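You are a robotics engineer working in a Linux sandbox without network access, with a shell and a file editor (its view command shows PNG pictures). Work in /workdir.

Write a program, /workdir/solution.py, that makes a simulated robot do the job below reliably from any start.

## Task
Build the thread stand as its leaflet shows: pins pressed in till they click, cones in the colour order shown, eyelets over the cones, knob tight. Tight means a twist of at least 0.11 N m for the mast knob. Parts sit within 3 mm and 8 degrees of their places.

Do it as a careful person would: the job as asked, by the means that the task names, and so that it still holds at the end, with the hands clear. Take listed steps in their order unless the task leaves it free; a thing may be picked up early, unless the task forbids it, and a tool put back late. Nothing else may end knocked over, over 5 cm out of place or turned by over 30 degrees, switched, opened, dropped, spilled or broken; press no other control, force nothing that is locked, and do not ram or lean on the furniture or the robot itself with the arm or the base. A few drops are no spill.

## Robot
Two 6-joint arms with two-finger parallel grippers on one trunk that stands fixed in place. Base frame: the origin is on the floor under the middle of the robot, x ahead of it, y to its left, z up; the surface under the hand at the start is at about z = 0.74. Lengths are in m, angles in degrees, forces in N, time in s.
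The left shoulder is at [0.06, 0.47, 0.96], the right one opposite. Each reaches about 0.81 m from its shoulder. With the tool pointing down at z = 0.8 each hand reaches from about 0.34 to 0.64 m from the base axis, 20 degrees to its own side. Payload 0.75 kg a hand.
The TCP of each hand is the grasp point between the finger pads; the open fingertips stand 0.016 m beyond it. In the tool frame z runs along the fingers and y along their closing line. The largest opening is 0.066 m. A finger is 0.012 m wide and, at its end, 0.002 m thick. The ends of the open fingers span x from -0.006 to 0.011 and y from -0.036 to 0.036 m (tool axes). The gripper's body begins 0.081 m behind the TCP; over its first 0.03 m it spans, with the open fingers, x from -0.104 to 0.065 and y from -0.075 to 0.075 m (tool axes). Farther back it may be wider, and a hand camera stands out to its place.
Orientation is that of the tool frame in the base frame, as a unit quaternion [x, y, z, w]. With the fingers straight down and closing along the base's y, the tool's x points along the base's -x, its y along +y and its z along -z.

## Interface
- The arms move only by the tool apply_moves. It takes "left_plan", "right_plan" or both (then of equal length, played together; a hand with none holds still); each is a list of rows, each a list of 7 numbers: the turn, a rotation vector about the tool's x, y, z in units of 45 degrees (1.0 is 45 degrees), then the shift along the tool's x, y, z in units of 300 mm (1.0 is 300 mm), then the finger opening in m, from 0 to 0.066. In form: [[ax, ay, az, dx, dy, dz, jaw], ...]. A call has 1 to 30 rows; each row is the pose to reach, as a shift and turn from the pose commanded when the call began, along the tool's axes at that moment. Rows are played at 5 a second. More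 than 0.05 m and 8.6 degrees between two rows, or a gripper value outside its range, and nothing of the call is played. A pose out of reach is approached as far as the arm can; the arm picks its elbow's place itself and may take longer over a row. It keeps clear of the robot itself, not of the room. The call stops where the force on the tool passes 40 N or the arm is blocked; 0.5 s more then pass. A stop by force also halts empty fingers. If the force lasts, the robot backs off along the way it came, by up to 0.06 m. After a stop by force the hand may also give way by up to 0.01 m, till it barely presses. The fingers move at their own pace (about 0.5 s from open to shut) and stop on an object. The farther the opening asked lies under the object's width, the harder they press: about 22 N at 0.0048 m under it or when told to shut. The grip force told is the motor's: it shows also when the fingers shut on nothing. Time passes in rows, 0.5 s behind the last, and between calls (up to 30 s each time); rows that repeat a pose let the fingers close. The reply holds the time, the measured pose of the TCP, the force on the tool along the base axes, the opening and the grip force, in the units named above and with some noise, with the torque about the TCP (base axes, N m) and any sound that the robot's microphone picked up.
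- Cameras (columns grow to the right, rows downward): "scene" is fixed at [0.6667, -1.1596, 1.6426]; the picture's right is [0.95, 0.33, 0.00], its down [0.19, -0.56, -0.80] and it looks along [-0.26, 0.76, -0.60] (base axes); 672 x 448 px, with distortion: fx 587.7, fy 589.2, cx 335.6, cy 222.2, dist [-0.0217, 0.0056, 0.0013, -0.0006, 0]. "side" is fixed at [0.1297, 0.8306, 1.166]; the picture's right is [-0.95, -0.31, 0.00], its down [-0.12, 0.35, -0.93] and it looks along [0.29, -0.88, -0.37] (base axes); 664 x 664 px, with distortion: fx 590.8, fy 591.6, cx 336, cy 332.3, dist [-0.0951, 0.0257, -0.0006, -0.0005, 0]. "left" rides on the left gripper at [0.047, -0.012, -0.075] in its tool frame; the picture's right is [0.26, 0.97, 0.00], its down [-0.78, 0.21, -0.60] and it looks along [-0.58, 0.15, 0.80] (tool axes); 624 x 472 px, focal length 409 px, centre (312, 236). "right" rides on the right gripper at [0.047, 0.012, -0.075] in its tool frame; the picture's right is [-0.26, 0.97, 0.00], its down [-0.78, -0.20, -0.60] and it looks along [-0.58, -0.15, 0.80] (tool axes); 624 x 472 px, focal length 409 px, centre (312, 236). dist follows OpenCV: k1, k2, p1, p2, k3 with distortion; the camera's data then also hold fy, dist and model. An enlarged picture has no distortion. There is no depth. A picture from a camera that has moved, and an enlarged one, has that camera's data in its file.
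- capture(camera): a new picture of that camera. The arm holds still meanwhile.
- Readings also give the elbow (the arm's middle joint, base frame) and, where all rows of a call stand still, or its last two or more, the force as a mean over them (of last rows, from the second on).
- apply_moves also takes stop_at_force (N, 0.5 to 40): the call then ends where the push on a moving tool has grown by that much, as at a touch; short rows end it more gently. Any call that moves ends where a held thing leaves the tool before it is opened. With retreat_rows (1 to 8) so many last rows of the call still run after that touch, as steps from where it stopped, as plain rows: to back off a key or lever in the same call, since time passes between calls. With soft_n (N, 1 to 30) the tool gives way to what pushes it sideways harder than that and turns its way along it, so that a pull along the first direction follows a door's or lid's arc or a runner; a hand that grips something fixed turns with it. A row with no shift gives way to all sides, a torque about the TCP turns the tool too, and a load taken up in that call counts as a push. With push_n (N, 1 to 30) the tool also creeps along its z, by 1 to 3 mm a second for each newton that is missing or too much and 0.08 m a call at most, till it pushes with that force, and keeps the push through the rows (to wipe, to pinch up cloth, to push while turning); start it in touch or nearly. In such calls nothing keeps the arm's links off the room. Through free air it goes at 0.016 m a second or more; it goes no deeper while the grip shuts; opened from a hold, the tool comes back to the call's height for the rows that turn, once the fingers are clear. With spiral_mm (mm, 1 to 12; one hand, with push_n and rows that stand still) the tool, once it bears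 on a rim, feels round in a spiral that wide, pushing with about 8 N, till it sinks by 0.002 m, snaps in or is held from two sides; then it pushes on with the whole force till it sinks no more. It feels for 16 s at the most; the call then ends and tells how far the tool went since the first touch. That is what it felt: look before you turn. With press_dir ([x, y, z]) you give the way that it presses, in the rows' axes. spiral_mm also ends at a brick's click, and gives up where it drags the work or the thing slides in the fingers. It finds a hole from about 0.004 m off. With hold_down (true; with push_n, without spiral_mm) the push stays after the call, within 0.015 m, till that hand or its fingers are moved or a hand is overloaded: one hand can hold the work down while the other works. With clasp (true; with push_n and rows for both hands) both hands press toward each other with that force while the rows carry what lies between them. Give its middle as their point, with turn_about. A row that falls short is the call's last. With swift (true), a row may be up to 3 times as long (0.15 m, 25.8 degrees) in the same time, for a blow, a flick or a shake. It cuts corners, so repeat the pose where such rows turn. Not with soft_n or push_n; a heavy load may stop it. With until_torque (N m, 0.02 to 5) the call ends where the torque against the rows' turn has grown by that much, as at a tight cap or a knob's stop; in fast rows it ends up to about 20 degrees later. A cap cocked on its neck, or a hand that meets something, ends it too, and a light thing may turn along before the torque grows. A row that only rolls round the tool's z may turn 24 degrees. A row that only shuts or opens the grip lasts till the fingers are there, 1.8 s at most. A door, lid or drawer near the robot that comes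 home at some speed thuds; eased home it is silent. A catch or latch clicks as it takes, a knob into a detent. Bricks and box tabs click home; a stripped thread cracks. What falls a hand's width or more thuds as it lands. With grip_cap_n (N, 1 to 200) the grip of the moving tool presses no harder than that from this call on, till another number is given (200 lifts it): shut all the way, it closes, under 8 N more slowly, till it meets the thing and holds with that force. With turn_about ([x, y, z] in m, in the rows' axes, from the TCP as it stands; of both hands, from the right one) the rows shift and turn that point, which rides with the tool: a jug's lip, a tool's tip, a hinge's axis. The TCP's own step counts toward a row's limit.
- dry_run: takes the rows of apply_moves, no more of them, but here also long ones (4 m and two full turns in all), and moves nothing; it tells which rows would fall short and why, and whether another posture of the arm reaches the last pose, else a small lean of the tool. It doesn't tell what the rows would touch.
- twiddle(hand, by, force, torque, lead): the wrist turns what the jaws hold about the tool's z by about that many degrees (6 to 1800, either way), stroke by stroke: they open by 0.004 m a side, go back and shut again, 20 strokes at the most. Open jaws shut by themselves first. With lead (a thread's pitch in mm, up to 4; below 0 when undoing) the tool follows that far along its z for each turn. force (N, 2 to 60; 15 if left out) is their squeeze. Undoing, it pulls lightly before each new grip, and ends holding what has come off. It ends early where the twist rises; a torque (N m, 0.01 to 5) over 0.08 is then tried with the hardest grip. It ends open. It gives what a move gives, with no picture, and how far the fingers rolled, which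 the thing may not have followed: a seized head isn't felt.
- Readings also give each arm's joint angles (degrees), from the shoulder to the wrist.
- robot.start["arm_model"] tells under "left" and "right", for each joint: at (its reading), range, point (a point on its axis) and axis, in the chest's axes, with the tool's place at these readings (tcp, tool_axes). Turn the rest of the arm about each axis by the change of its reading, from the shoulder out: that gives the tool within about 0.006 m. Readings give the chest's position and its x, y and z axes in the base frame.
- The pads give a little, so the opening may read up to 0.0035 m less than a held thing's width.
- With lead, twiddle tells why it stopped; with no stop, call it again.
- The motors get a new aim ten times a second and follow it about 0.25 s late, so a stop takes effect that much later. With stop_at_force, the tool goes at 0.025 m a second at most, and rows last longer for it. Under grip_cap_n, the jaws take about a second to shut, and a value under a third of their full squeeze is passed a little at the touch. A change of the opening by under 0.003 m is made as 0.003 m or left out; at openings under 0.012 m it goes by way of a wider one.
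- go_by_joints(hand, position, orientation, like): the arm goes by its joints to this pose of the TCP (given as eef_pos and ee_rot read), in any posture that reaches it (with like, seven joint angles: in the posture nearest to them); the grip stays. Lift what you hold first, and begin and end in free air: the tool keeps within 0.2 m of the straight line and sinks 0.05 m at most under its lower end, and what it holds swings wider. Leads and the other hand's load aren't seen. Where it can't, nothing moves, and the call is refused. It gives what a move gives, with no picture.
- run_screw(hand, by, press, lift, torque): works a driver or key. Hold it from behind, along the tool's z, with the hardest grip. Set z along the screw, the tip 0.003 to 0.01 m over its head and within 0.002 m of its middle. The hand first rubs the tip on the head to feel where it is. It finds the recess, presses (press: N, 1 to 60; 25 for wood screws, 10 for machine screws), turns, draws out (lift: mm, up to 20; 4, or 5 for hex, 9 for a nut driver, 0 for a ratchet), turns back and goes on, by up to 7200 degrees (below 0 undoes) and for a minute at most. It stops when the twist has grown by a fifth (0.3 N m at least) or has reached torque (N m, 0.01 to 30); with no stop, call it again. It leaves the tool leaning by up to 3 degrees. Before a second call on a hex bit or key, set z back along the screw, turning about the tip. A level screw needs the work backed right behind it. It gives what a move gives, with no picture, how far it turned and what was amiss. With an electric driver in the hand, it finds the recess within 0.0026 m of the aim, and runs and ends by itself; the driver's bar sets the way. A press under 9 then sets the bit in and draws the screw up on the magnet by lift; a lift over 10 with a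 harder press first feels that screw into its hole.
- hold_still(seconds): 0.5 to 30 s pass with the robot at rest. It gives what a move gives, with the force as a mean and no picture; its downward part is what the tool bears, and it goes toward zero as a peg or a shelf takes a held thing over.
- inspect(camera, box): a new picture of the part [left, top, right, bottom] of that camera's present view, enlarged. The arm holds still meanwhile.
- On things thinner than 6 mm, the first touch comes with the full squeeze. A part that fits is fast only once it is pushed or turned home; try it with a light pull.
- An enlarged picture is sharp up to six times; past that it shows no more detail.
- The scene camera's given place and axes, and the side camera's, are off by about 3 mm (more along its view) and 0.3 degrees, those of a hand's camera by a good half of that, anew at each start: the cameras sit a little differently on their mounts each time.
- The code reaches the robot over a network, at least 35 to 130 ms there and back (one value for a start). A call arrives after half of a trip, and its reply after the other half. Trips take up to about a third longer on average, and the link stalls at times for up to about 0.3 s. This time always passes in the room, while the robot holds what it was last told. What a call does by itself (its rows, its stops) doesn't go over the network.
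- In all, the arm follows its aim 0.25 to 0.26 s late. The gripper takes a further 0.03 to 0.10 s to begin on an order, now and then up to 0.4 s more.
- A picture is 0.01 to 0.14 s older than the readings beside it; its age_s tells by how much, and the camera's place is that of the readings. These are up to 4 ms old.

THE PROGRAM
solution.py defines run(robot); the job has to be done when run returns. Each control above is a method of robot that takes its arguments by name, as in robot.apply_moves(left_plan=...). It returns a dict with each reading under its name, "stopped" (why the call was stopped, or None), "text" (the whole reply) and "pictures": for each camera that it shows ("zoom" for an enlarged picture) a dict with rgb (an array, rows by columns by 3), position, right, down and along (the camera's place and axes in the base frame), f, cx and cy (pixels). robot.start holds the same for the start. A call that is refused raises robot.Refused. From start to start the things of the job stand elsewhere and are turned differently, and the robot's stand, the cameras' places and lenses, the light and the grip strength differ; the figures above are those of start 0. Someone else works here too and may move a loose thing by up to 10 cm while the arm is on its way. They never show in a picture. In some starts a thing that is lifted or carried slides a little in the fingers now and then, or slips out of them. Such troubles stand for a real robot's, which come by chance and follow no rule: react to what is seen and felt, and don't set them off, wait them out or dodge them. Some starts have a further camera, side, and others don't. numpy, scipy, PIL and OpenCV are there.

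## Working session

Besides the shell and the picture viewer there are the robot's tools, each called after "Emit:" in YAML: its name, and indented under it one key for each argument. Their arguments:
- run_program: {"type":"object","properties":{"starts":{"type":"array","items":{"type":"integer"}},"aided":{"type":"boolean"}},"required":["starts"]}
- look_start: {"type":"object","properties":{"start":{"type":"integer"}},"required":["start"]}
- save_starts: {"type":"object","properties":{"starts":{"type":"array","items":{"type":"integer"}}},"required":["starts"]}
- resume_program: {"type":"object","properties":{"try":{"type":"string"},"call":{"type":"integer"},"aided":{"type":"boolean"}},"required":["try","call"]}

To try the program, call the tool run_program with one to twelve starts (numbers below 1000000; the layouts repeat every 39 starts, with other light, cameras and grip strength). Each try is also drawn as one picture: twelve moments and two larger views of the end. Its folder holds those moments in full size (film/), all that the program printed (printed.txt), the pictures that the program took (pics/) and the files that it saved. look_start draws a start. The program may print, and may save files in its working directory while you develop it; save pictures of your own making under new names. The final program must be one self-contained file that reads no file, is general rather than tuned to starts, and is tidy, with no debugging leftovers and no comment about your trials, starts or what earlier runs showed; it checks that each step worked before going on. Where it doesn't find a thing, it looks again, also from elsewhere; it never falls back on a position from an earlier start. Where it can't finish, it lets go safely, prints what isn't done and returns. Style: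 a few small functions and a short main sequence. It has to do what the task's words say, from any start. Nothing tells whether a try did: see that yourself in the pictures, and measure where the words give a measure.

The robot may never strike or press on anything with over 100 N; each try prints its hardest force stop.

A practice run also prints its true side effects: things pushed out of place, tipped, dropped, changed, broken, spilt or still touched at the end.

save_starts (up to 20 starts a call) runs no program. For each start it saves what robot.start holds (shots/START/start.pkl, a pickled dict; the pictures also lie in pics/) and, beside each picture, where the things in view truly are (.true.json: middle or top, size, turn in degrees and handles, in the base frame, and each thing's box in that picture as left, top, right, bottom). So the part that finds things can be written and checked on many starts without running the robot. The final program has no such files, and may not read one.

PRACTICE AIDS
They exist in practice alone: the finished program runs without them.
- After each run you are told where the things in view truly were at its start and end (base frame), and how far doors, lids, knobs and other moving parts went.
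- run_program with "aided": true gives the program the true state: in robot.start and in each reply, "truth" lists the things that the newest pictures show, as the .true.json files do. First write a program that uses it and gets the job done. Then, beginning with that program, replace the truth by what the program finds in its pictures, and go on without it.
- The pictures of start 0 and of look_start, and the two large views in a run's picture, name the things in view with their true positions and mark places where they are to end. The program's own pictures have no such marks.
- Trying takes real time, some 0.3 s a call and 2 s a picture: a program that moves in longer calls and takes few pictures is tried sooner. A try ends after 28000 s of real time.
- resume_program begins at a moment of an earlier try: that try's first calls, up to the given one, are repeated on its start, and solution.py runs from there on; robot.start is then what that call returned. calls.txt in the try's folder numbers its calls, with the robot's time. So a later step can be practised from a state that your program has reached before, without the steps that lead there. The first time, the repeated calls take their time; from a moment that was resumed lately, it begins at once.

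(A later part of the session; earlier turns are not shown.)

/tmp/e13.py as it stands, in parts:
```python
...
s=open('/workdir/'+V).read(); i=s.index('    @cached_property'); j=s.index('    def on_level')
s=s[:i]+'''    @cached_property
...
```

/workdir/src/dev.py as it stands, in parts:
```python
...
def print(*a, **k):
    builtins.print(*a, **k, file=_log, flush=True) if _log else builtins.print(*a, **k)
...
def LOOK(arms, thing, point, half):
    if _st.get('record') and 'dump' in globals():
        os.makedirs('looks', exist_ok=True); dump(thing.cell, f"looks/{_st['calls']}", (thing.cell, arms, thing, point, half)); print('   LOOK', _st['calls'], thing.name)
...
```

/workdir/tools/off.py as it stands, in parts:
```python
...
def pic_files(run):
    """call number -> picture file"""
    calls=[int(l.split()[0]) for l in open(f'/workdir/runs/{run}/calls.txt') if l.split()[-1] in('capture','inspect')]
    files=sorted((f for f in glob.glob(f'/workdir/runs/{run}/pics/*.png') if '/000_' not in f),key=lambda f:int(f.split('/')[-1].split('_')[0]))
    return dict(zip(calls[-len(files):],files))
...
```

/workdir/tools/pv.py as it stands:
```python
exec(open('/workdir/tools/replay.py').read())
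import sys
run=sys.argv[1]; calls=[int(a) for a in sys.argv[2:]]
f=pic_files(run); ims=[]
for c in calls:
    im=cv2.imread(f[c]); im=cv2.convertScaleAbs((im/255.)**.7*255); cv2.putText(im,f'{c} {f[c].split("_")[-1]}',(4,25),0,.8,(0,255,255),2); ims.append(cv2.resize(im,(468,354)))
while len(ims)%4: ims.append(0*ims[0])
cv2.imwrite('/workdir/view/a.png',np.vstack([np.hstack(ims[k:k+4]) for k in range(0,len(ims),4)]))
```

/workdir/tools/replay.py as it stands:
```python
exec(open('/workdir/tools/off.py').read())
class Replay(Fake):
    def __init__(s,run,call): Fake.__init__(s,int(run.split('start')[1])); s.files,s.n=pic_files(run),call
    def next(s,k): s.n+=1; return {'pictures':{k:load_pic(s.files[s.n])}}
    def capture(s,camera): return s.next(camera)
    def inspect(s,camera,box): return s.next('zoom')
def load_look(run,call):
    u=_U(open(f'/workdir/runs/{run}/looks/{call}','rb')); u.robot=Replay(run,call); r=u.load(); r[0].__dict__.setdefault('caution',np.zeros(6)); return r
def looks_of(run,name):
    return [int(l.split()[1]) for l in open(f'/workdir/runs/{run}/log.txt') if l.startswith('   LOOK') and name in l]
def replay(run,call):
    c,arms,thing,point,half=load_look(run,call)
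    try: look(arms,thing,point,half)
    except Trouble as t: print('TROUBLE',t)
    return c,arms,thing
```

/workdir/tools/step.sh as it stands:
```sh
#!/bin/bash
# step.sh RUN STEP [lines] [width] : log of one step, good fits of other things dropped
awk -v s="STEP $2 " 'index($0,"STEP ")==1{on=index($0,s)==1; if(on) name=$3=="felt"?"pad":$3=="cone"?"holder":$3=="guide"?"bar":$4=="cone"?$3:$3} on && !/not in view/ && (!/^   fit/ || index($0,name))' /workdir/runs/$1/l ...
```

View /workdir/runs/055_start94/film.png

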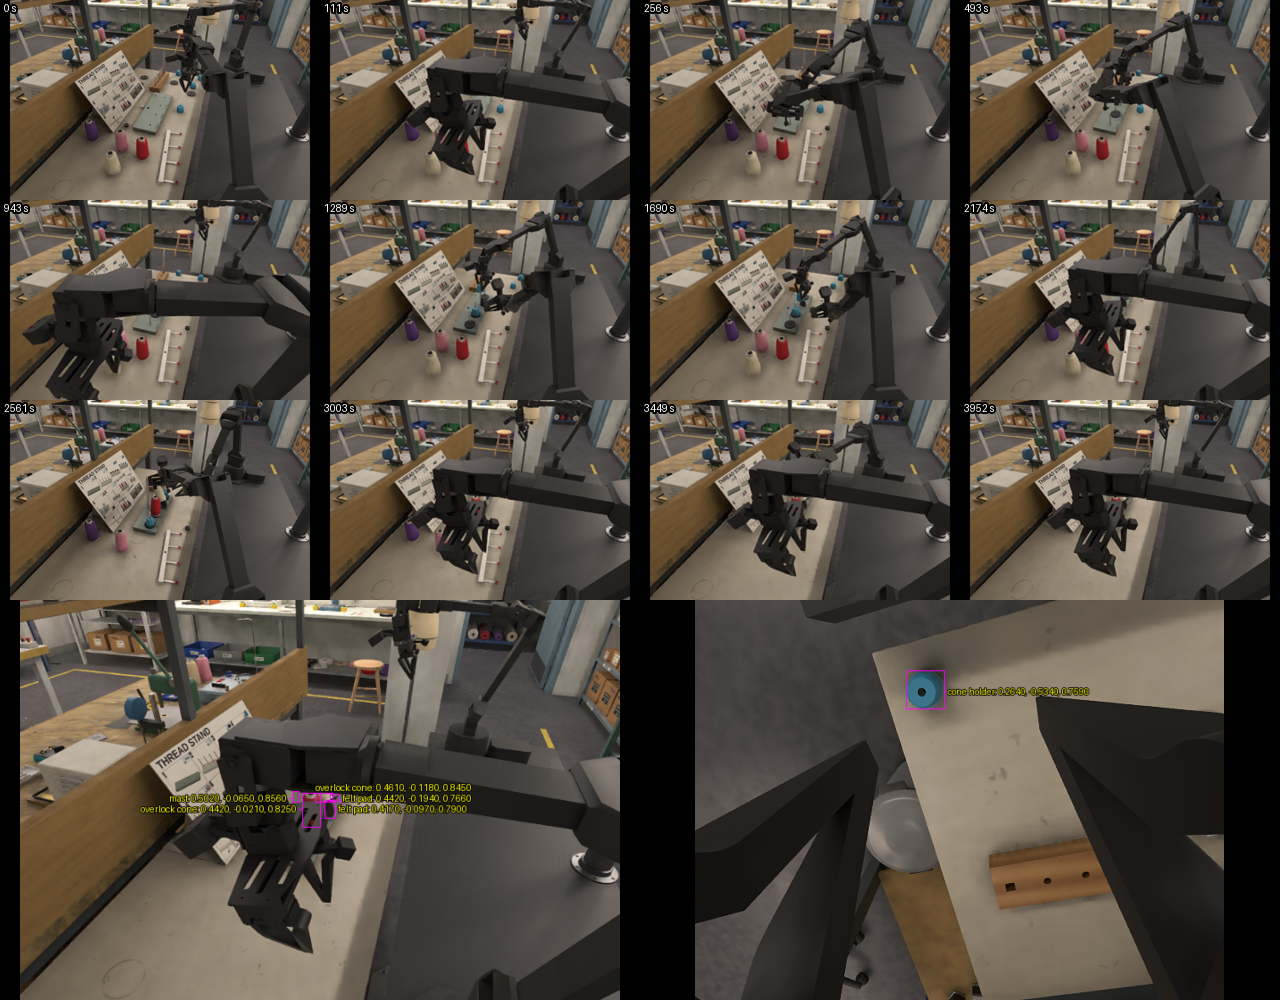

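```bash
cd /workdir; bash tools/step.sh 055_start94 8 2000 190 | grep -v "^ fit" | sed -n 61,100p; python tools/pv.py 055_start94 288 289 299 300 308 309 313 314 318 319 324 325 332 333 334 335
```

```text
 LOOK 330 pad
 locate base [0.68 0.81 0.69 0.53] own [1.7 22.6 -0.2 0. -0. -1.1]
 locate base [0.68 0.8 0.68 0.53] own [1.7 22.6 -0.2 0. -0. -1.1]
 locate base [0.67 0.77 0.69 0.57] own [1.6 22. -0.2 0. -0. -1.1]
 locate pad [0. 0. 0. 0.] own [0. 0. 0. 0. 0. 0.]
 locate pad [0. 0. 0. 0.] own [0. 0. 0. 0. 0. 0.]
 locate pad [0. 0. 0. 0.] own [0. 0. 0. 0. 0. 0.]
Trying again: the pad is not where it was thought to be.
533.0 r MISHAP pad p [438.8 -123.2 864.2] F [5.1 4.2 -1.4] gap 0.0637 0.0 
 believed [450. -107. 762.] text: time_s: 533.0 left_eef_pos: [0.4609, 0.0237, 0.8983] left_ee_rot: [0.617, 0.661, -0.332, 0.268] left_contact_force: [-1.2, 0.4, -0.1] left_moment: [0.01, 0.
 truth []
STATE mishap1383 call 335
 locate base [0.78 0.83 0.79 0.71] own [4. 23.6 -0.3 0. -0. -1.1]
 locate rack [0.98 0.9 0.99 0.93] own [-19.3 -37.6 -0.1 -0. -0. 1.]
 adopt pad [(-0.34, [-3, 5]), (-0.6, [0, 0]), (-0.6, [0, 0]), (-0.6, [0, 0]), (-0.6, [0, 0]), (-0.6, [0, 0]), (-0.6, [-1, 1]), (-0.6, [-1, 1])]
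 sightings [[0.635, 0.673, -0.314, 0.466], [0.315, 0.26, 0.007, -2.812], [0.299, 0.429, -0.009, 1.441], [0.159, 0.467, -0.007, -2.021], [0.149, 0.433, -0.084, 1.131], [0.132, 0.339, -0.221, 
 sightings [[0.737, 0.453, -0.016, -0.362], [0.414, 0.455, -0.097, 2.783], [0.073, 0.403, -0.193, 0.443]]
 sightings [[0.077, 0.614, -0.309, -0.91]]
 adopt pad [(-0.9, [455, -97]), (-1.2, [339, -221]), (-1.2, [402, -206]), (-1.5, [614, -309]), (-1.2, [403, -193])]
 adopt pad [(-0.37, [449, -99]), (-1.2, [339, -221]), (-1.2, [402, -206]), (-1.5, [614, -309]), (-1.2, [403, -193])]
 adopt pad [(-0.9, [455, -97])]
 adopt pad [(-0.48, [446, -102])]
 adopt pad [(-1.2, [339, -221])]
 adopt pad [(-1.2, [339, -221])]
 locate base [0.74 0.87 0.82 0.65] own [4.2 23.6 -0.2 0. -0. -1.2]
 locate rack [0.8 0.67 0. 0.] own [-19.4 -37.8 -0.1 -0. -0. 1.]
 adopt pad [(-0.91, [-2, 3]), (-0.93, [-3, 3]), (-1.2, [0, 0]), (-1.2, [0, 0]), (-1.2, [0, 0]), (-1.0, [0, 0]), (-1.0, [-1, 1]), (-1.0, [-1, 1])]
 sightings [[0.549, 0.675, -0.317, -1.43], [0.279, 0.266, 0.031, 2.211], [0.209, 0.431, -0.025, -0.747], [0.113, 0.466, -0.027, 2.319], [0.104, 0.347, -0.239, -0.487], [0.089, 0.433, -0.115,
 sightings [[0.759, 0.453, -0.02, -2.202], [0.276, 0.455, -0.1, -1.9], [0.16, 0.42, -0.039, 0.579], [0.14, 0.442, -0.071, -3.232], [0.104, 0.451, -0.153, 2.476]]
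 sightings [[0.108, 0.608, -0.315, -1.443]]
 adopt pad [(-2.1, [266, 31]), (-1.8, [455, -100]), (-2.1, [420, -39]), (-2.1, [442, -71]), (-2.1, [608, -315]), (-1.8, [347, -239])]
 adopt pad [(-2.1, [266, 31]), (-1.28, [449, -100]), (-2.1, [420, -39]), (-2.1, [442, -71]), (-1.05, [629, -318]), (-1.8, [347, -239])]
 adopt pad [(-1.2, [266, 31])]
 adopt pad [(-1.2, [266, 31])]
 adopt pad [(-1.2, [455, -100]), (-1.2, [442, -71])]
 adopt pad [(-1.2, [455, -100]), (-1.2, [442, -71])]
 locate base [0.78 0.8 0.74 0.] own [4.3 23.9 -0.2 0. -0. -1.2]
 locate rack [0.91 0.96 0.87 0.98] own [-18.9 -37.7 -0.1 -0. -0. 1.1]
 adopt pad [(-1.05, [-4, 4]), (-1.35, [-3, 4]), (-1.6, [0, 0]), (-1.6, [0, 0]), (-1.4, [0, 0]), (-1.2, [0, 0]), (-1.2, [-1, 1]), (-1.2, [-1, 1])]
 sightings [[0.777, 0.683, -0.425, 2.638], [0.712, 0.679, -0.322, -1.305], [0.373, 0.197, -0.076, -0.159], [0.345, 0.257, 0.022, -0.179], [0.338, 0.197, -0.04, -0.127], [0.337, 0.664, -0.297Traceback (most recent call last):
  File "/workdir/tools/pv.py", line 6, in <module>
    im=cv2.imread(f[c]); im=cv2.convertScaleAbs((im/255.)**.7*255); cv2.putText(im,f'{c} {f[c].split("_")[-1]}',(4,25),0,.8,(0,255,255),2); ims.append(cv2.resize(im,(468,354)))
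                  ~^^^
KeyError: 288
```

View /workdir/view/a.png

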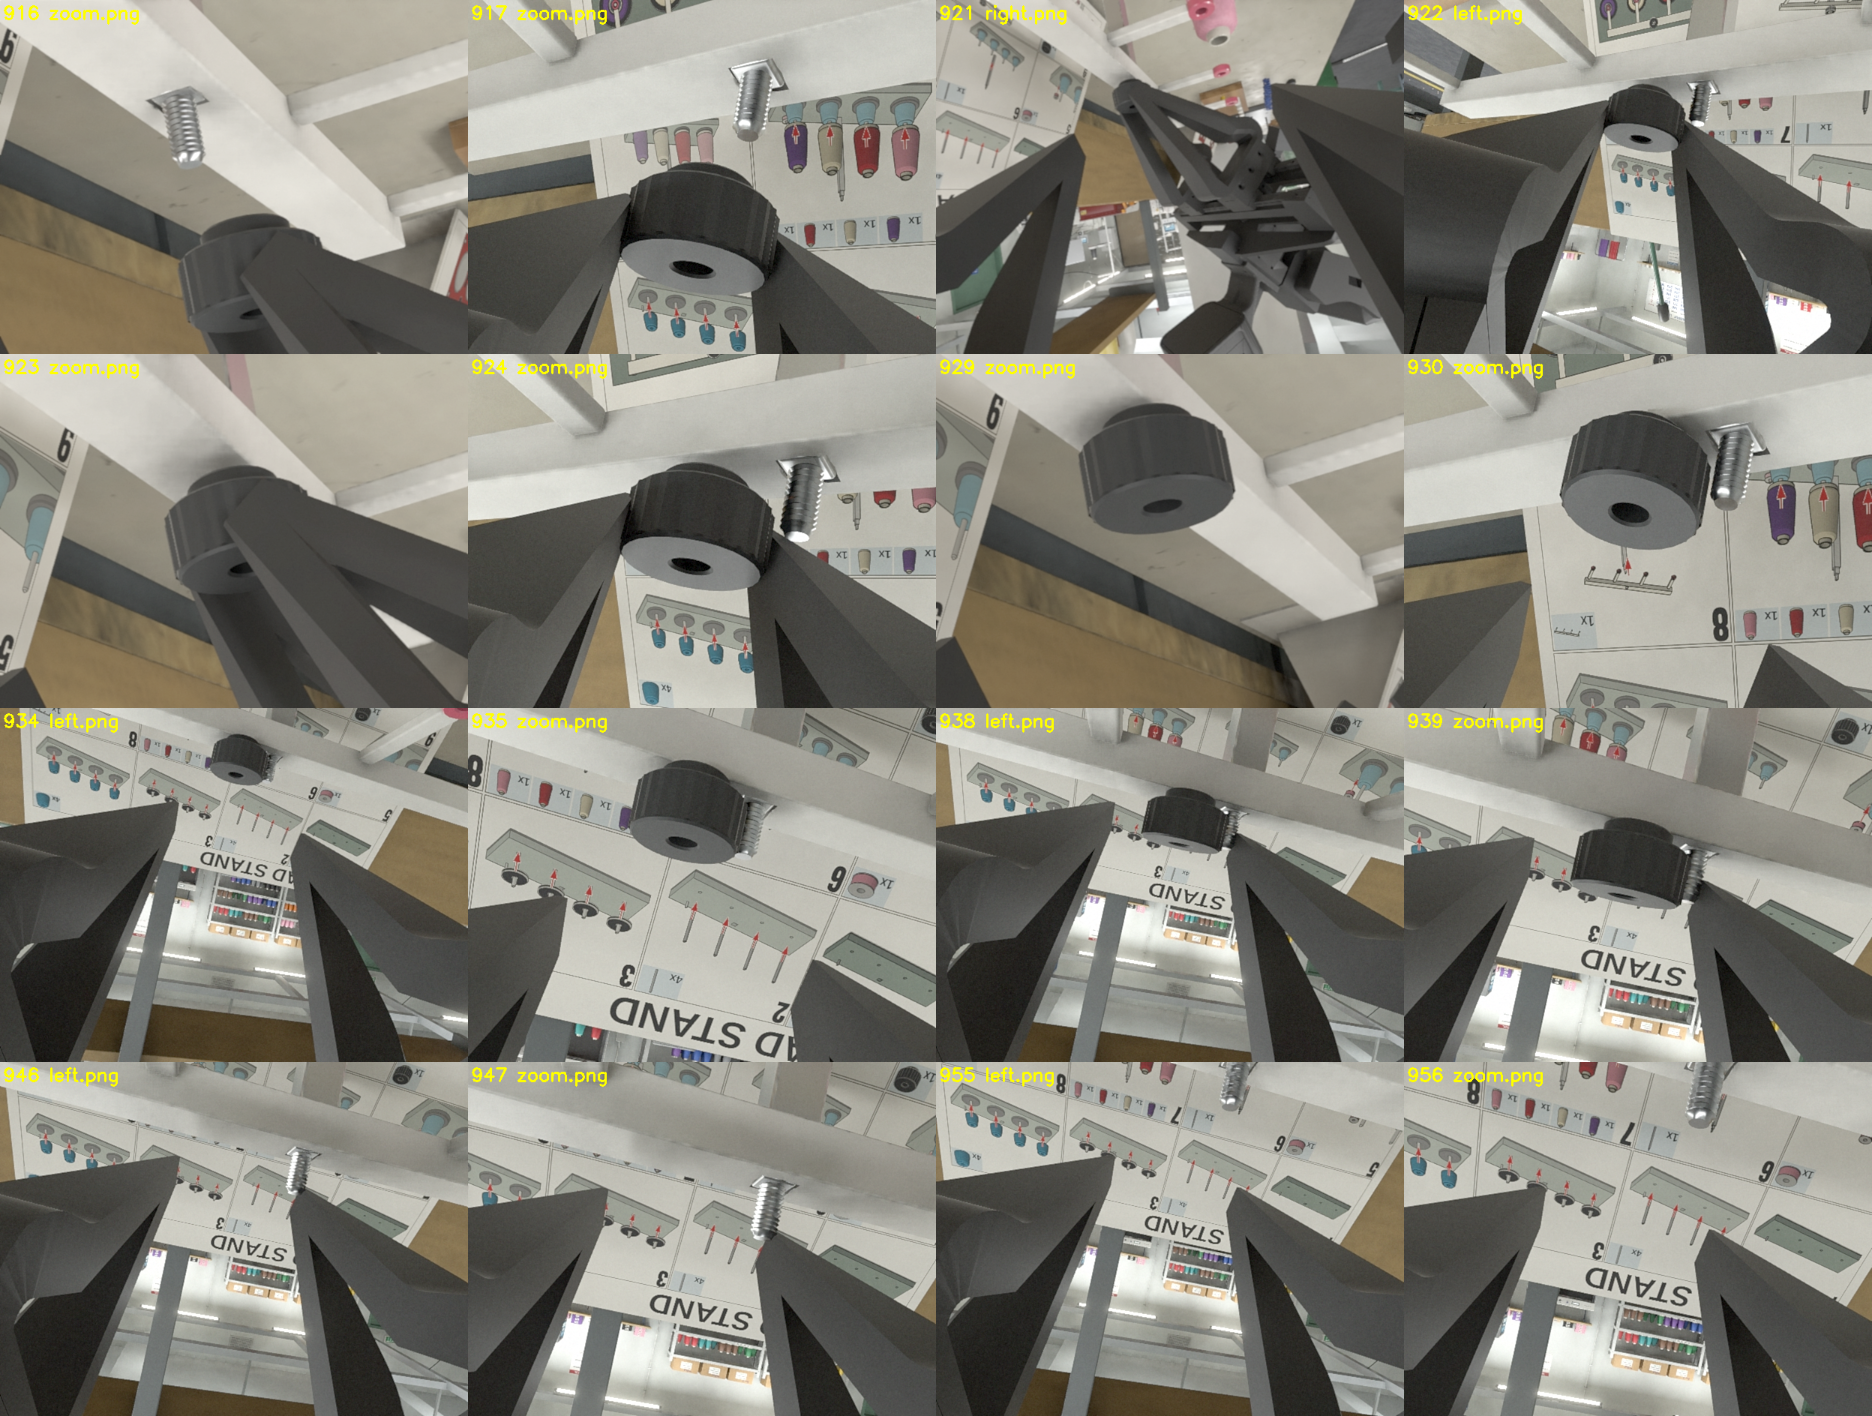

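```bash
cd /workdir; for s in 94 82 78; do ls runs/055_start$s/pics/*.png | wc -l; grep -cE "capture|inspect" runs/055_start$s/calls.txt; ls runs/055_start$s/pics/*.png | sed 's/.*\///' | sort -n | sed -n '1,8p;$p' | tr '\n' ' '; echo; done; ls runs/055_start94/see; bash tools/step.sh 055_start94 8 2000 190 | awk '/LOOK 296/{on=1} /LOOK 310/{on=0} on' | head -70
```

```text
940
936
000_left.png 000_right.png 000_scene.png 000_side.png 003_left.png 006_left.png 008_left.png 010_left.png 2268_zoom.png 
376
372
000_left.png 000_right.png 000_scene.png 000_side.png 003_left.png 006_left.png 008_left.png 010_left.png 983_zoom.png 
365
361
000_left.png 000_right.png 000_scene.png 000_side.png 003_left.png 006_left.png 008_left.png 010_left.png 961_zoom.png 
1383_mishap.jpg
3140_mishap.jpg
3346_mishap.jpg
3534_mishap.jpg
3723_mishap.jpg
4010_mishap.jpg
4198_mishap.jpg
4389_mishap.jpg
4557_mishap.jpg
4760_mishap.jpg
4961_mishap.jpg
5088_mishap.jpg
5739_mishap.jpg
8217_mishap.jpg
 LOOK 296 pad
 locate base [0.72 0.56 0.75 0.42] own [2.7 23.6 -0.2 0. -0. -1.1]
 locate base [0.72 0.59 0.76 0.41] own [2.4 23.6 -0.2 0. -0. -1.1]
 locate base [0.72 0.59 0.74 0.41] own [2.4 23.6 -0.2 0. -0. -1.1]
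 fit 1083 r pad 0.83 w 2.4 d [1. 1.6 -2.7] [-0. -0.1 -0.] 
 fit 1084 r pad 0.84 w 2.3 d [0.9 1.8 -2.9] [-0. -0.1 -0.] 
 fit 1085 l pad 0.67 w 2.0 d [5.1 1.7 1.] [0.4 -1.8 -0.2] 
 fit 1086 r pad 0.35 w 3.4 d [-1.4 -0.9 -0.5] [0.1 0.1 -0.1] FAIL
 fit 1087 l pad 0.57 w 2.4 d [0.9 1.6 0.3] [-0. 0.4 -0.2] 
 fit 1088 r pad 0.35 w 3.7 d [-1. -1.1 -0.9] [-0. 0.1 0.] FAIL
 fit 1089 l pad 0.69 w 1.5 d [1.7 1.7 0.4] [0. -0.2 -0.1] 
 fit 1090 r pad 0.35 w 3.5 d [-2. -0.8 0.7] [-0. -0. -0.] FAIL
 fit 1091 l pad 0.58 w 1.7 d [0.5 1. 0.2] [-0. 0.2 -0.1] 
 fit 1092 r pad 0.33 w 3.4 d [-1.8 -0.8 1.] [-0. -0. -0.] FAIL
 locate pad [0.69 0. 0.58 0.] own [-3.9 0.6 0.1 -0.3 -1.4 0.6]
 fit 1093 l pad 0.55 w 2.3 d [-0.6 -0.1 -5.4] [2.3 -11.1 0.2] 
 fit 1094 r pad 0.22 w 2.4 d [1.1 1.1 0.5] [-0.1 0.1 -0.1] FAIL
 fit 1095 l pad 0.36 w 2.1 d [-0.9 -1.1 -0.3] [0.8 -0.4 -0.] FAIL
 fit 1096 r pad 0.22 w 2.6 d [1.2 1. 0.6] [-0.2 0.1 -0.2] FAIL
 fit 1097 l pad 0.44 w 0.7 d [0.5 0.8 0.] [0. 0.2 -0.] 
 fit 1098 r pad 0.23 w 2.4 d [1.1 1. 0.5] [-0. -0.1 -0.1] FAIL
 fit 1099 l pad 0.32 w 2.0 d [1.5 2.1 0.3] [-0. 0.1 -0.2] FAIL
 fit 1100 r pad 0.24 w 2.8 d [1.2 0.9 0.6] [-0.1 -0.1 -0.2] FAIL
 locate pad [0.44 0. 0. 0.] own [2.4 0.1 5. -2.4 -10.9 0.3]
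 fit 1101 r pad 0.56 w 2.2 d [0.3 -0.8 2.3] [-2.2 5.7 -0.2] 
 fit 1102 l pad 0.24 w 0.9 d [0.1 0.4 0.3] [-0.2 -0.1 0.4] FAIL
 fit 1103 r pad 0.58 w 0.5 d [0. 0. -0.1] [-0. -0. 0.] 
 fit 1104 l pad 0.54 w 3.3 d [-1.8 -0.9 -0.1] [-0.1 -0.1 0.4] 
 fit 1105 r pad 0.64 w 1.2 d [0.6 -0.2 -0.6] [-0.1 -0. -0.1] 
 fit 1106 l pad 0.34 w 2.6 d [-0.8 -0.1 0.] [-0. -0.2 0.2] FAIL
 fit 1107 r pad 0.57 w 0.9 d [0.4 -0.1 -0.5] [0. -0. -0.] 
 fit 1108 l pad 0.49 w 2.6 d [-0.9 -0.3 -0.2] [-0.1 -0.1 0.4] 
 locate pad [0.49 0.57 0. 0.64] own [-0.8 -0.4 -2.6 2.2 5.5 -1.]
 where pad [3.6 0.4 101.1] lean [-0.8 -1.3] yaw 39.4 own [-3.9 0.6 0.1 -0.3 -1.4 0.6]
499.6 r settle p [451.1 -105.8 871.9] err [1.8 0.6 2.5] [0.1 -0.2 0.1] F [0.6 1.1 2.1] gap 0.0518 2.5 
501.4 r settle p [448.7 -106.1 868.8] err [-0.6 0.3 -0.5] [0.1 0. 0.1] F [0.8 0.3 1.2] gap 0.0518 3.0 
502.6 r lower 2.7 p [449.3 -105.5 861.] err [-0. 1. 2.7] [0.2 0. 0.] F [1.1 0.1 3.7] gap 0.0518 2.3 
503.4 r lower 2.3 p [449.5 -105.9 860.6] err [0.1 0.6 2.3] [0.1 -0.1 -0.1] F [-0.4 0.1 3.1] gap 0.0509 3.1 
504.3 r lower 0.5 p [448.5 -106.5 858.9] err [-0.8 0. 0.5] [-0.1 0.2 -0.] F [-0.6 0.3 3.6] gap 0.0509 3.3 
 LOOK 305 pad
 locate base [0.69 0.6 0.8 0.62] own [2.4 23.2 -0.2 0. -0. -1.]
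 locate base [0.69 0.58 0.78 0.59] own [2.4 23.2 -0.2 0. -0. -1.]
 locate base [0.68 0.63 0.79 0.57] own [2.3 23.1 -0.2 0. -0. -1.]
 fit 1140 l pad 0.20 w 2.6 d [2.7 -0.1 0.7] [-0.5 -6.5 0.] FAIL
 fit 1141 r pad 0.52 w 4.0 d [2.1 -0.8 6.2] [-1. 1.7 -0.3] 
 fit 1142 l pad 0.11 w 1.4 d [0.3 0.2 -0.] [0.5 0.3 -0.5] FAIL
 fit 1143 r pad 0.56 w 0.8 d [0. -0. 0.1] [0. 0.2 0.1] 
 fit 1144 l pad 0.13 w 2.2 d [1.2 0.8 0.2] [-0.3 1.6 0.3] FAIL
 fit 1145 r pad 0.53 w 0.5 d [-0.1 -0. 0.] [-0.1 -0.2 -0.] 
 fit 1146 l pad 0.07 w 1.1 d [0.4 -0. -0.4] [0.2 -0.1 -0.4] FAIL
 fit 1147 r pad 0.57 w 0.8 d [0.1 -0. -0.1] [-0. 0.3 0.] 
 locate pad [0. 0.53 0. 0.57] own [-7.1 -0.2 -6.3 0.9 0.5 0.6]
 fit 1148 l pad 0.34 w 3.6 d [-6.7 -0.1 17.] [-2.5 5.3 0.2] FAIL
 fit 1149 r pad 0.46 w 3.7 d [2. -1.1 6.4] [-3.3 1.9 -1.1] 
 fit 1150 l pad 0.06 w 0.9 d [-0.8 -0.5 0.2] [0.2 0.1 -0.1] FAIL
 fit 1151 r pad 0.48 w 0.9 d [0.2 -0. -0.] [0. -0. -0.2] 
 fit 1152 l pad 0.15 w 3.2 d [-1.8 -0.4 -0.9] [-0.1 1.9 0.3] FAIL
 fit 1153 r pad 0.51 w 0.5 d [0.1 -0. -0.3] [-0.1 0. -0.2] 
 fit 1154 l pad 0.07 w 1.6 d [-0.4 -0.7 -0.9] [-0.2 -0.2 0.7] FAIL
 fit 1155 r pad 0.49 w 1.2 d [0.2 -0.1 0.] [0. -0.1 0.] 
 locate pad [0. 0.51 0. 0.49] own [-7.1 -0.3 -6.5 3.4 0.4 1.3]
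 fit 1156 r pad 0.58 w 3.0 d [4.3 -1.8 3.2] [-0.1 -2.5 -0.4] 
 fit 1157 l pad 0.08 w 0.7 d [-0.1 -0. 0.2] [0.1 0.3 -0.3] FAIL
 fit 1158 r pad 0.44 w 2.2 d [0.4 -0.4 -0.6] [-0.2 -0.3 -0.1] 
 fit 1159 l pad 0.17 w 0.4 d [0.2 0.2 0.1] [-0.1 -0. 0.1] FAIL
 fit 1160 r pad 0.55 w 1.5 d [0.5 0.1 -0.7] [-0. -0.7 0.1] 
 fit 1161 l pad 0.11 w 2.3 d [0.2 -0.6 -1.3] [0. -0.2 0.1] FAIL
 fit 1162 r pad 0.48 w 1.5 d [0.1 -0.2 -0.3] [-0.1 -0.1 -0.] 
 fit 1163 l pad 0.17 w 0.7 d [0.2 0.3 0.3] [-0. -0.1 0.1] FAIL
 locate pad [0. 0.48 0. 0.55] own [-8.5 -1.3 -2.2 0.3 -5.2 1.]
```

```bash
cd /workdir; grep -nE "LOOK (285|296|305|310|315|321|330) " runs/055_start94/log.txt; sed -n '283,302p' runs/055_start94/calls.txt | tr '\n' ';'; echo; grep -c . runs/055_start94/calls.txt; grep -E "STATE s7|STATE s8" runs/055_start94/log.txt; python - <<'EOF'
exec(open('/workdir/tools/replay.py').read())
f=pic_files('055_start94'); print([(c,p.split('/')[-1]) for c,p in f.items() if 280<c<340])
EOF
```

```text
787:   LOOK 285 felt pad
804:   LOOK 296 felt pad
881:   LOOK 305 felt pad
953:   LOOK 310 felt pad
1008:   LOOK 315 felt pad
1082:   LOOK 321 felt pad
1157:   LOOK 330 felt pad
283 462.5 s apply_moves;284 466.1 s apply_moves;285 472.1 s apply_moves;286 472.2 s capture;287 472.3 s inspect;288 475.0 s apply_moves;289 476.6 s apply_moves;290 478.2 s apply_moves;291 479.6 s apply_moves;292 480.5 s apply_moves;293 481.7 s apply_moves;294 483.3 s apply_moves;295 488.2 s apply_moves;296 493.2 s apply_moves;297 493.3 s capture;298 493.4 s capture;299 493.5 s inspect;300 493.6 s inspect;301 499.6 s apply_moves;302 501.4 s apply_moves;
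2208
STATE s7 call 284
STATE s8 call 606
[(281, '315_zoom.png'), (282, '316_zoom.png'), (286, '321_right.png'), (287, '322_zoom.png'), (297, '333_left.png'), (298, '334_right.png'), (299, '335_zoom.png'), (300, '336_zoom.png'), (306, '342_left.png'), (307, '343_right.png'), (308, '344_zoom.png'), (309, '345_zoom.png'), (311, '347_left.png'), (312, '348_right.png'), (313, '349_zoom.png'), (314, '350_zoom.png'), (316, '352_left.png'), (317, '353_right.png'), (318, '354_zoom.png'), (319, '355_zoom.png'), (322, '359_left.png'), (323, '360_right.png'), (324, '361_zoom.png'), (325, '362_zoom.png'), (331, '368_left.png'), (332, '369_right.png'), (333, '370_zoom.png'), (334, '371_zoom.png'), (335, '372_scene.png')]
```

```bash
cd /workdir; python tools/pv.py 055_start94 287 297 299 300 308 309 313 314 318 319 324 325 331 332 333 334
```

```text
(no output)
```

View /workdir/view/a.png

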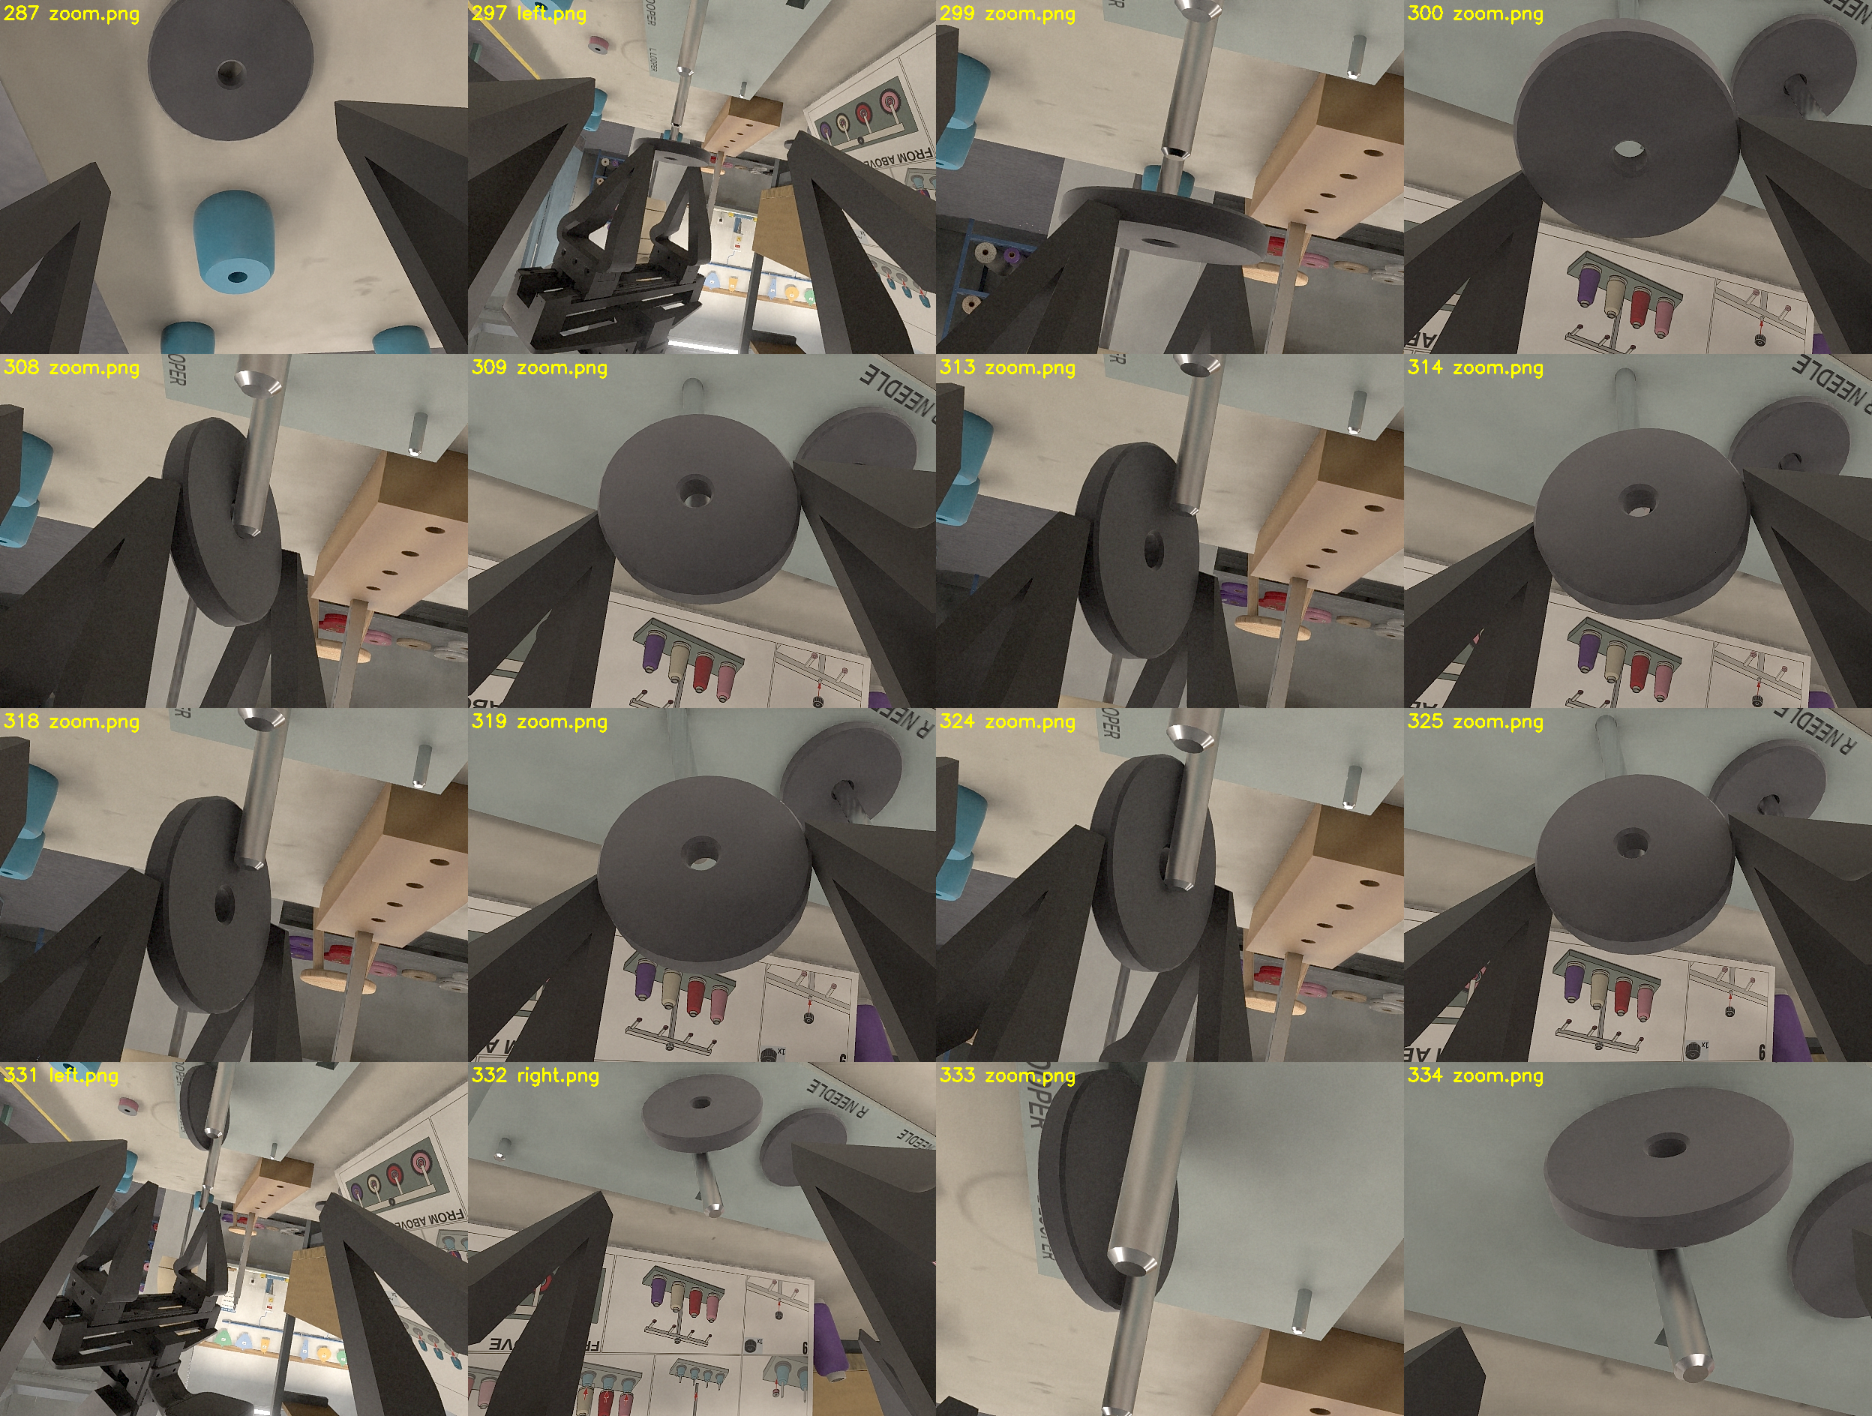

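```bash
cd /workdir; cat > /tmp/s.py <<'EOF'
import re,glob,numpy as np
num=lambda s:np.array([float(x) for x in s.split()])
for f in sorted(glob.glob('runs/05[45]_*/log.txt')):
    L=open(f).read().split('\n'); groups=[]; cur=None; fits=[]; step=look=''
    for l in L:
        if l.startswith('STEP'): step=' '.join(l.split()[1:3])
        if l.startswith('   LOOK'): look=l.split()[1]
        m=re.match(r'   fit (?:\d+ \w )?(base|rack) (?:share (\S+) n (\d+)|not in)',l)
        if m: fits.append(int(m[3] or 0)); continue
        m=re.match(r'   locate (base|rack) \[(.*?)\] own \[(.*?)\]',l)
        if m:
            sh=num(m[2]); h=(sh,num(m[3]),fits[:len(sh)]); fits=[]
            if cur and cur[0]==m[1] and len(cur[3])<3: cur[3].append(h)
            else: cur=[m[1],step,look,[h]]; groups.append(cur)
            continue
        fits=[]; cur=None
    for name,step,look,H in groups:
        if len(H)<2: continue
        n=np.array(H[0][2] if len(H[0][2])==len(H[0][0]) else np.ones(len(H[0][0]))); w=np.sqrt(n+1e-9)
        mer=[np.average(h[0],weights=w)-.12*(k>0) for k,h in enumerate(H)]; b=int(np.argmax(mer))
        if b: print(f[5:16],step,look,name,'n',n,'small',H[0][0],'big',H[b][0],'merit',np.round(mer,2),'jump',(H[b][1]-H[0][1])[[0,1,5]].round(1))
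EOF
python /tmp/s.py | sed -E 's/ +/ /g'
```

```text
054_start66 14 mast 630 base n [100 0 71 0] small [0.63 0. 0.62 0. ] big [0.8 0. 0.96 0. ] merit [0.63 0.75] jump [-0.4 0.2 0. ]
054_start67 2 pin 60 rack n [140 73] small [0.59 0.43] big [0.97 0.99] merit [0.52 0.86] jump [0. 8.9 0.2]
054_start67 8 felt 399 base n [272 186 167 122] small [0.81 0. 0.55 0.67] big [0.51 0.84 0.91 0.94] merit [0.52 0.41 0.66] jump [-1.2 -2.3 0. ]
054_start67 11 cone 528 rack n [56 64] small [0. 0.] big [0.87 0.96] merit [0. 0.8] jump [ 0.9 3. -0.1]
054_start67 19 purple 864 base n [98 0 95 0] small [0.58 0. 0. 0. ] big [0.59 0. 0.53 0. ] merit [0.29 0.44 0.42] jump [2.4 4.7 0.5]
054_start69 16 cream 665 base n [89 60 0 49] small [0.71 0.58 0. 0. ] big [0.69 0.62 0. 0.43] merit [0.46 0.46 0.47] jump [ 0. -0.9 0.1]
054_start69 17 pink 700 base n [43 76 0 63] small [0.56 0.54 0. 0. ] big [0.5 0.59 0. 0.45] merit [0.36 0.24 0.4 ] jump [-1. 0.2 0.4]
054_start73 2 pin 85 rack n [233 94] small [0. 0.] big [0. 0.73] merit [0. 0.16 0.16] jump [12.6 4.2 -0.7]
054_start73 2 pin 85 base n [138 84 46 38] small [0.94 0.95 0. 0. ] big [0.89 0.93 0.83 0. ] merit [0.58 0.47 0.61] jump [ 4.5 1.4 -0.1]
054_start73 2 pin 166 rack n [242 213 139 115] small [0.75 0.72 0. 0. ] big [0.93 0.87 0.88 0.76] merit [0.42 0.75] jump [ 0.1 -10.4 -0.1]
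054_start73 5 felt 397 rack n [189 189] small [0. 0.] big [0.94 0.96] merit [0. 0.83] jump [-2. -7.4 0.9]
054_start73 5 felt 397 rack n [205 192 165 154] small [0.97 0.63 0. 0.95] big [0.98 0.61 0.69 0.94] merit [0.64 0.52 0.69] jump [ 0.9 -0.3 0. ]
054_start73 5 felt 634 base n [90 53 65 61] small [0. 0.8 0. 0.68] big [0.89 0. 0.82 0. ] merit [0.34 0.34 0.23] jump [ -7.3 -13.1 -1.8]
054_start73 8 felt 823 base n [ 0 44 0 56] small [0. 0. 0. 0.] big [0. 0.63 0. 0.56] merit [0. 0.45 0.47] jump [ 3.7 5.6 -0.1]
054_start73 9 cone 896 base n [133 128 0 43] small [0. 0.74 0. 0.77] big [0.75 0.73 0. 0.76] merit [0.46 0.26 0.62] jump [-0.9 0.8 -0.2]
054_start73 9 cone 1117 base n [171 171 81 0] small [0.91 0.82 0. 0. ] big [0.81 0.93 0.77 0. ] merit [0.64 0.52 0.72] jump [-0.9 -2.1 -0.1]
054_start73 10 cone 1552 base n [122 113 0 46] small [0.8 0. 0. 0.54] big [0.76 0.82 0. 0.95] merit [0.44 0.71] jump [-0.8 2.6 -0.1]
054_start73 11 cone 1575 base n [88 0] small [0.54 0. ] big [0.68 0. ] merit [0.54 0.56 0.56] jump [-3.7 -2.5 0.9]
054_start73 14 mast 1768 base n [70 0 34 0] small [0. 0. 0. 0.] big [0.69 0. 0. 0. ] merit [0. 0.29 0.09] jump [-7.9 0. 0.2]
054_start73 14 mast 1776 base n [128 0 102 0] small [0. 0. 0. 0.] big [0.76 0. 0.92 0. ] merit [0. 0.72] jump [5.5 7.5 0. ]
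054_start73 16 cream 1929 base n [62 33 0 0] small [0. 0.93 0. 0. ] big [0.55 0.51 0. 0. ] merit [0.39 0.41 0.27] jump [-7.5 -0.6 0.8]
054_start73 18 purple 2008 base n [107 24 0 13] small [0. 0.91 0. 0.99] big [0.47 0.85 0. 0.95] merit [0.43 0.52 0.54] jump [ 2.2 -6.9 0.3]
054_start73 20 knob 2199 base n [134 137 113 87] small [0.73 0.46 0.61 0.41] big [0.64 0.74 0.73 0.86] merit [0.56 0.26 0.62] jump [-1.4 3.1 -0.3]
054_start75 12 cone 490 base n [99 65 0 63] small [0.52 0.59 0. 0. ] big [0.54 0.57 0. 0.45] merit [0.38 0.4 0.4 ] jump [0.2 0.9 0. ]
055_start78 7 felt 286 base n [166 43 140 43] small [0.73 0.77 0. 0.51] big [0.73 0.77 0.41 0.51] merit [0.47 0.35 0.48] jump [0.3 0.3 0.1]
055_start78 10 cone 386 base n [81 56 76 26] small [0. 0.84 0. 0.75] big [0.46 0.84 0. 0.77] merit [0.33 0.35 0.34] jump [0.1 0. 0.1]
055_start78 14 mast 513 base n [100 52 68 0] small [0. 0.91 0. 0. ] big [0.41 0.91 0.4 0. ] merit [0.26 0.43 0.27] jump [0. 0.4 0. ]
055_start79 7 felt 382 base n [107 216 92 81] small [0.66 0. 0.68 0. ] big [0. 0.68 0.42 0.69] merit [0.31 0.32 0.34] jump [ 4.8 -1. 0. ]
055_start79 10 cone 482 base n [74 91 29 80] small [0.89 0.42 0.97 0. ] big [0.86 0.48 0.97 0.67] merit [0.52 0.4 0.59] jump [ 0.3 0.8 -0.2]
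055_start81 17 pink 776 base n [94 12 0 0] small [0.73 0. 0. 0. ] big [0.73 0.65 0. 0. ] merit [0.54 0.43 0.59] jump [0.1 0.1 0. ]
055_start82 13 bobbin 584 rack n [80 0 0 0] small [0.45 0. 0. 0. ] big [0.81 0. 0. 0. ] merit [0.45 0.69 0.69] jump [-3.5 -0.9 -1.9]
055_start82 13 bobbin 597 rack n [161 0 0 0] small [0.48 0. 0. 0. ] big [0.71 0. 0. 0. ] merit [0.48 0.59 0.59] jump [2.9 0.4 1.4]
055_start82 20 knob 874 base n [47 47] small [0. 0.41] big [0.56 0.59] merit [0.2 0.45 0.46] jump [-31.4 -13.1 0.1]
055_start83 18 purple 717 base n [71 0 0 0] small [0. 0. 0. 0.] big [0.46 0. 0. 0. ] merit [0. 0.34 0.34] jump [6.1 0.4 1.4]
055_start83 18 purple 736 base n [64 51 0 73] small [0.47 0. 0. 0. ] big [0. 0.58 0. 0.54] merit [ 0.16 -0.12 0.25] jump [-10.2 0.9 -1.1]
055_start87 10 cone 444 rack n [42 0] small [0.61 0. ] big [0.74 0. ] merit [0.61 0.62] jump [-0.3 -5.9 -0.1]
055_start89 21 knob 904 base n [18 0] small [0. 0.] big [0.45 0. ] merit [0. 0.33 0.33] jump [-7.6 0.7 -4.7]
055_start94 12 cone 1153 base n [163 90 124 52] small [0. 0.46 0. 0. ] big [0.4 0.46 0. 0. ] merit [ 0.11 0.11 -0.01] jump [0. 0. 0.1]
055_start94 17 red 1493 base n [99 46 0 25] small [0.52 0. 0. 0. ] big [0.52 0.44 0. 0.41] merit [0.24 0.1 0.35] jump [-0.2 -0.5 0.1]
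055_start94 20 purple 1910 base n [48 13] small [0. 0.49] big [0.46 0.71] merit [0.17 0.33 0.43] jump [-18.1 4.2 0.1]
055_start94 20 purple 1919 base n [159 146] small [0.6 0.56] big [0.84 0.81] merit [0.58 0.71] jump [16.3 -1.5 -0.1]
055_start97 8 felt 352 base n [212 59 201 65] small [0. 0.94 0. 0.78] big [0.83 0.96 0.69 0.89] merit [0.3 0.7] jump [-2.5 -4.8 0.7]
```

```bash
cd /workdir; cat > /tmp/s2.py <<'EOF'
import re,glob,numpy as np,collections
rows=[]
for f in sorted(glob.glob('runs/05[45]_*/log.txt')):
    if 'start73' in f: continue
    L=open(f).read().split('\n'); cur=None; step=''; done=set()
    for l in L:
        if l.startswith('STEP'):
            step=' '.join(l.split()[1:4])
        if l.startswith('   LOOK'):
            cur=dict(f=f[5:16],step=step,look=l.split()[1],name=' '.join(l.split()[2:]),fits=[]); rows.append(cur); continue
        m=re.match(r'   fit \d+ (\w) (.*) share (\S+) n (\d+)',l)
        if cur and m:
            if m[2]==cur['name'] and m[2] not in ('pin',): cur['own']=1
            cur['fits'].append((m[1],m[2],float(m[3]),int(m[4])))
        if cur and (l.startswith('   where') or not l.startswith('   ')): cur['where']=l.startswith('   where'); cur=None
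by=collections.defaultdict(list)
for r in rows:
    n=r['name']; kind='cone' if n.endswith('cone') else n
    names={'felt pad':['pin'],'cone holder':['pin'],'cone':['pin'],'guide bar':['mast'],'knob':['mast','guide bar']}.get(kind)
    if not names or not (r.get('where') or 'tighten' in r['step']): continue
    F=[x for x in r['fits'] if x[1] in names]; N=sum(x[3] for x in F)
    if N: by[kind+(' T' if 'tighten' in r['step'] else '')].append((sum(x[2]*(x[2]>=.4)*x[3] for x in F)/N,N,r['f'],r['look']))
for k,v in by.items():
    v.sort(); print(k,len(v),'pcts',np.percentile([x[0] for x in v],[1,5,25,50]).round(2),'N',np.percentile([x[1] for x in v],[5,50]))
    print('    ',' '.join(f'{a:.2f}/{b}/{c[1:3]}.{c[9:]}/{d}' for a,b,c,d in [x for x in v if not (k=='knob T' and '89' in x[2])][:16]))
EOF
python /tmp/s2.py
```

```text
felt pad 288 pcts [0.37 0.53 0.69 0.76] N [134.1 262.5]
     0.33/275/55.94/310 0.35/186/55.94/658 0.36/301/55.79/382 0.37/86/54.41/442 0.38/215/55.94/305 0.42/312/55.94/315 0.42/238/55.94/321 0.43/94/54.74/378 0.45/190/55.94/652 0.46/267/54.41/337 0.46/319/54.69/274 0.49/362/55.83/275 0.51/176/55.81/369 0.52/255/55.89/462 0.52/110/54.66/418 0.53/310/54.67/487
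cone holder 298 pcts [0.2  0.45 0.65 0.74] N [ 86.85 192.  ]
     0.14/146/54.74/583 0.16/176/55.83/478 0.19/169/55.94/1391 0.20/181/55.94/956 0.25/51/54.71/475 0.32/294/55.94/773 0.33/230/55.94/780 0.38/196/55.94/1381 0.38/86/54.52/421 0.40/252/55.94/1135 0.41/81/54.74/573 0.43/120/55.89/629 0.43/240/55.94/1374 0.44/163/55.94/1141 0.44/142/55.83/485 0.45/120/54.72/479
cone 224 pcts [0.24 0.58 0.75 0.81] N [34.3 74. ]
     0.00/74/55.90/973 0.00/85/55.94/1945 0.24/157/55.94/1934 0.25/75/55.83/717 0.26/54/55.83/724 0.31/195/55.94/1928 0.41/49/54.74/1042 0.52/146/55.94/1493 0.53/21/54.70/690 0.54/94/55.94/1529 0.55/56/54.69/723 0.58/129/55.94/1505 0.60/149/55.94/1484 0.62/21/54.72/635 0.62/56/54.72/692 0.64/65/54.71/718
guide bar 84 pcts [0.4  0.49 0.59 0.65] N [ 92.15 208.  ]
     0.40/249/55.78/709 0.40/109/55.97/739 0.43/189/54.75/750 0.47/330/55.92/791 0.48/160/54.75/764 0.51/188/54.69/783 0.51/164/54.72/760 0.51/143/55.90/1024 0.52/92/54.74/1112 0.53/176/54.72/776 0.53/377/55.87/801 0.53/257/54.67/940 0.54/279/55.92/799 0.55/360/55.89/880 0.55/196/54.69/752 0.57/213/55.81/889
knob 103 pcts [0.   0.08 0.67 0.71] N [619.8 837. ]
     0.00/660/55.82/894 0.00/670/55.82/908 0.01/1112/55.82/884 0.02/863/55.82/914 0.04/721/55.89/920 0.07/983/55.82/899 0.12/837/54.72/860 0.13/998/55.89/913 0.15/864/55.90/1056 0.16/917/54.72/838 0.17/848/54.72/851 0.21/788/54.72/846 0.44/932/55.89/926 0.47/1170/55.83/786 0.50/839/54.72/833 0.54/994/55.83/791
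knob T 339 pcts [0.18 0.55 0.67 0.71] N [327.1 421. ]
     0.00/430/55.82/921 0.41/394/55.78/883 0.48/387/55.87/984 0.49/566/55.86/1030 0.49/388/55.78/890 0.51/558/55.86/1046 0.51/400/55.87/991 0.51/344/55.81/1121 0.53/385/55.87/1016 0.53/554/55.86/1038 0.54/382/55.87/1008 0.55/316/55.87/1045 0.55/383/55.87/1000 0.56/340/55.90/1277 0.56/406/55.87/970 0.57/454/55.87/1101
```

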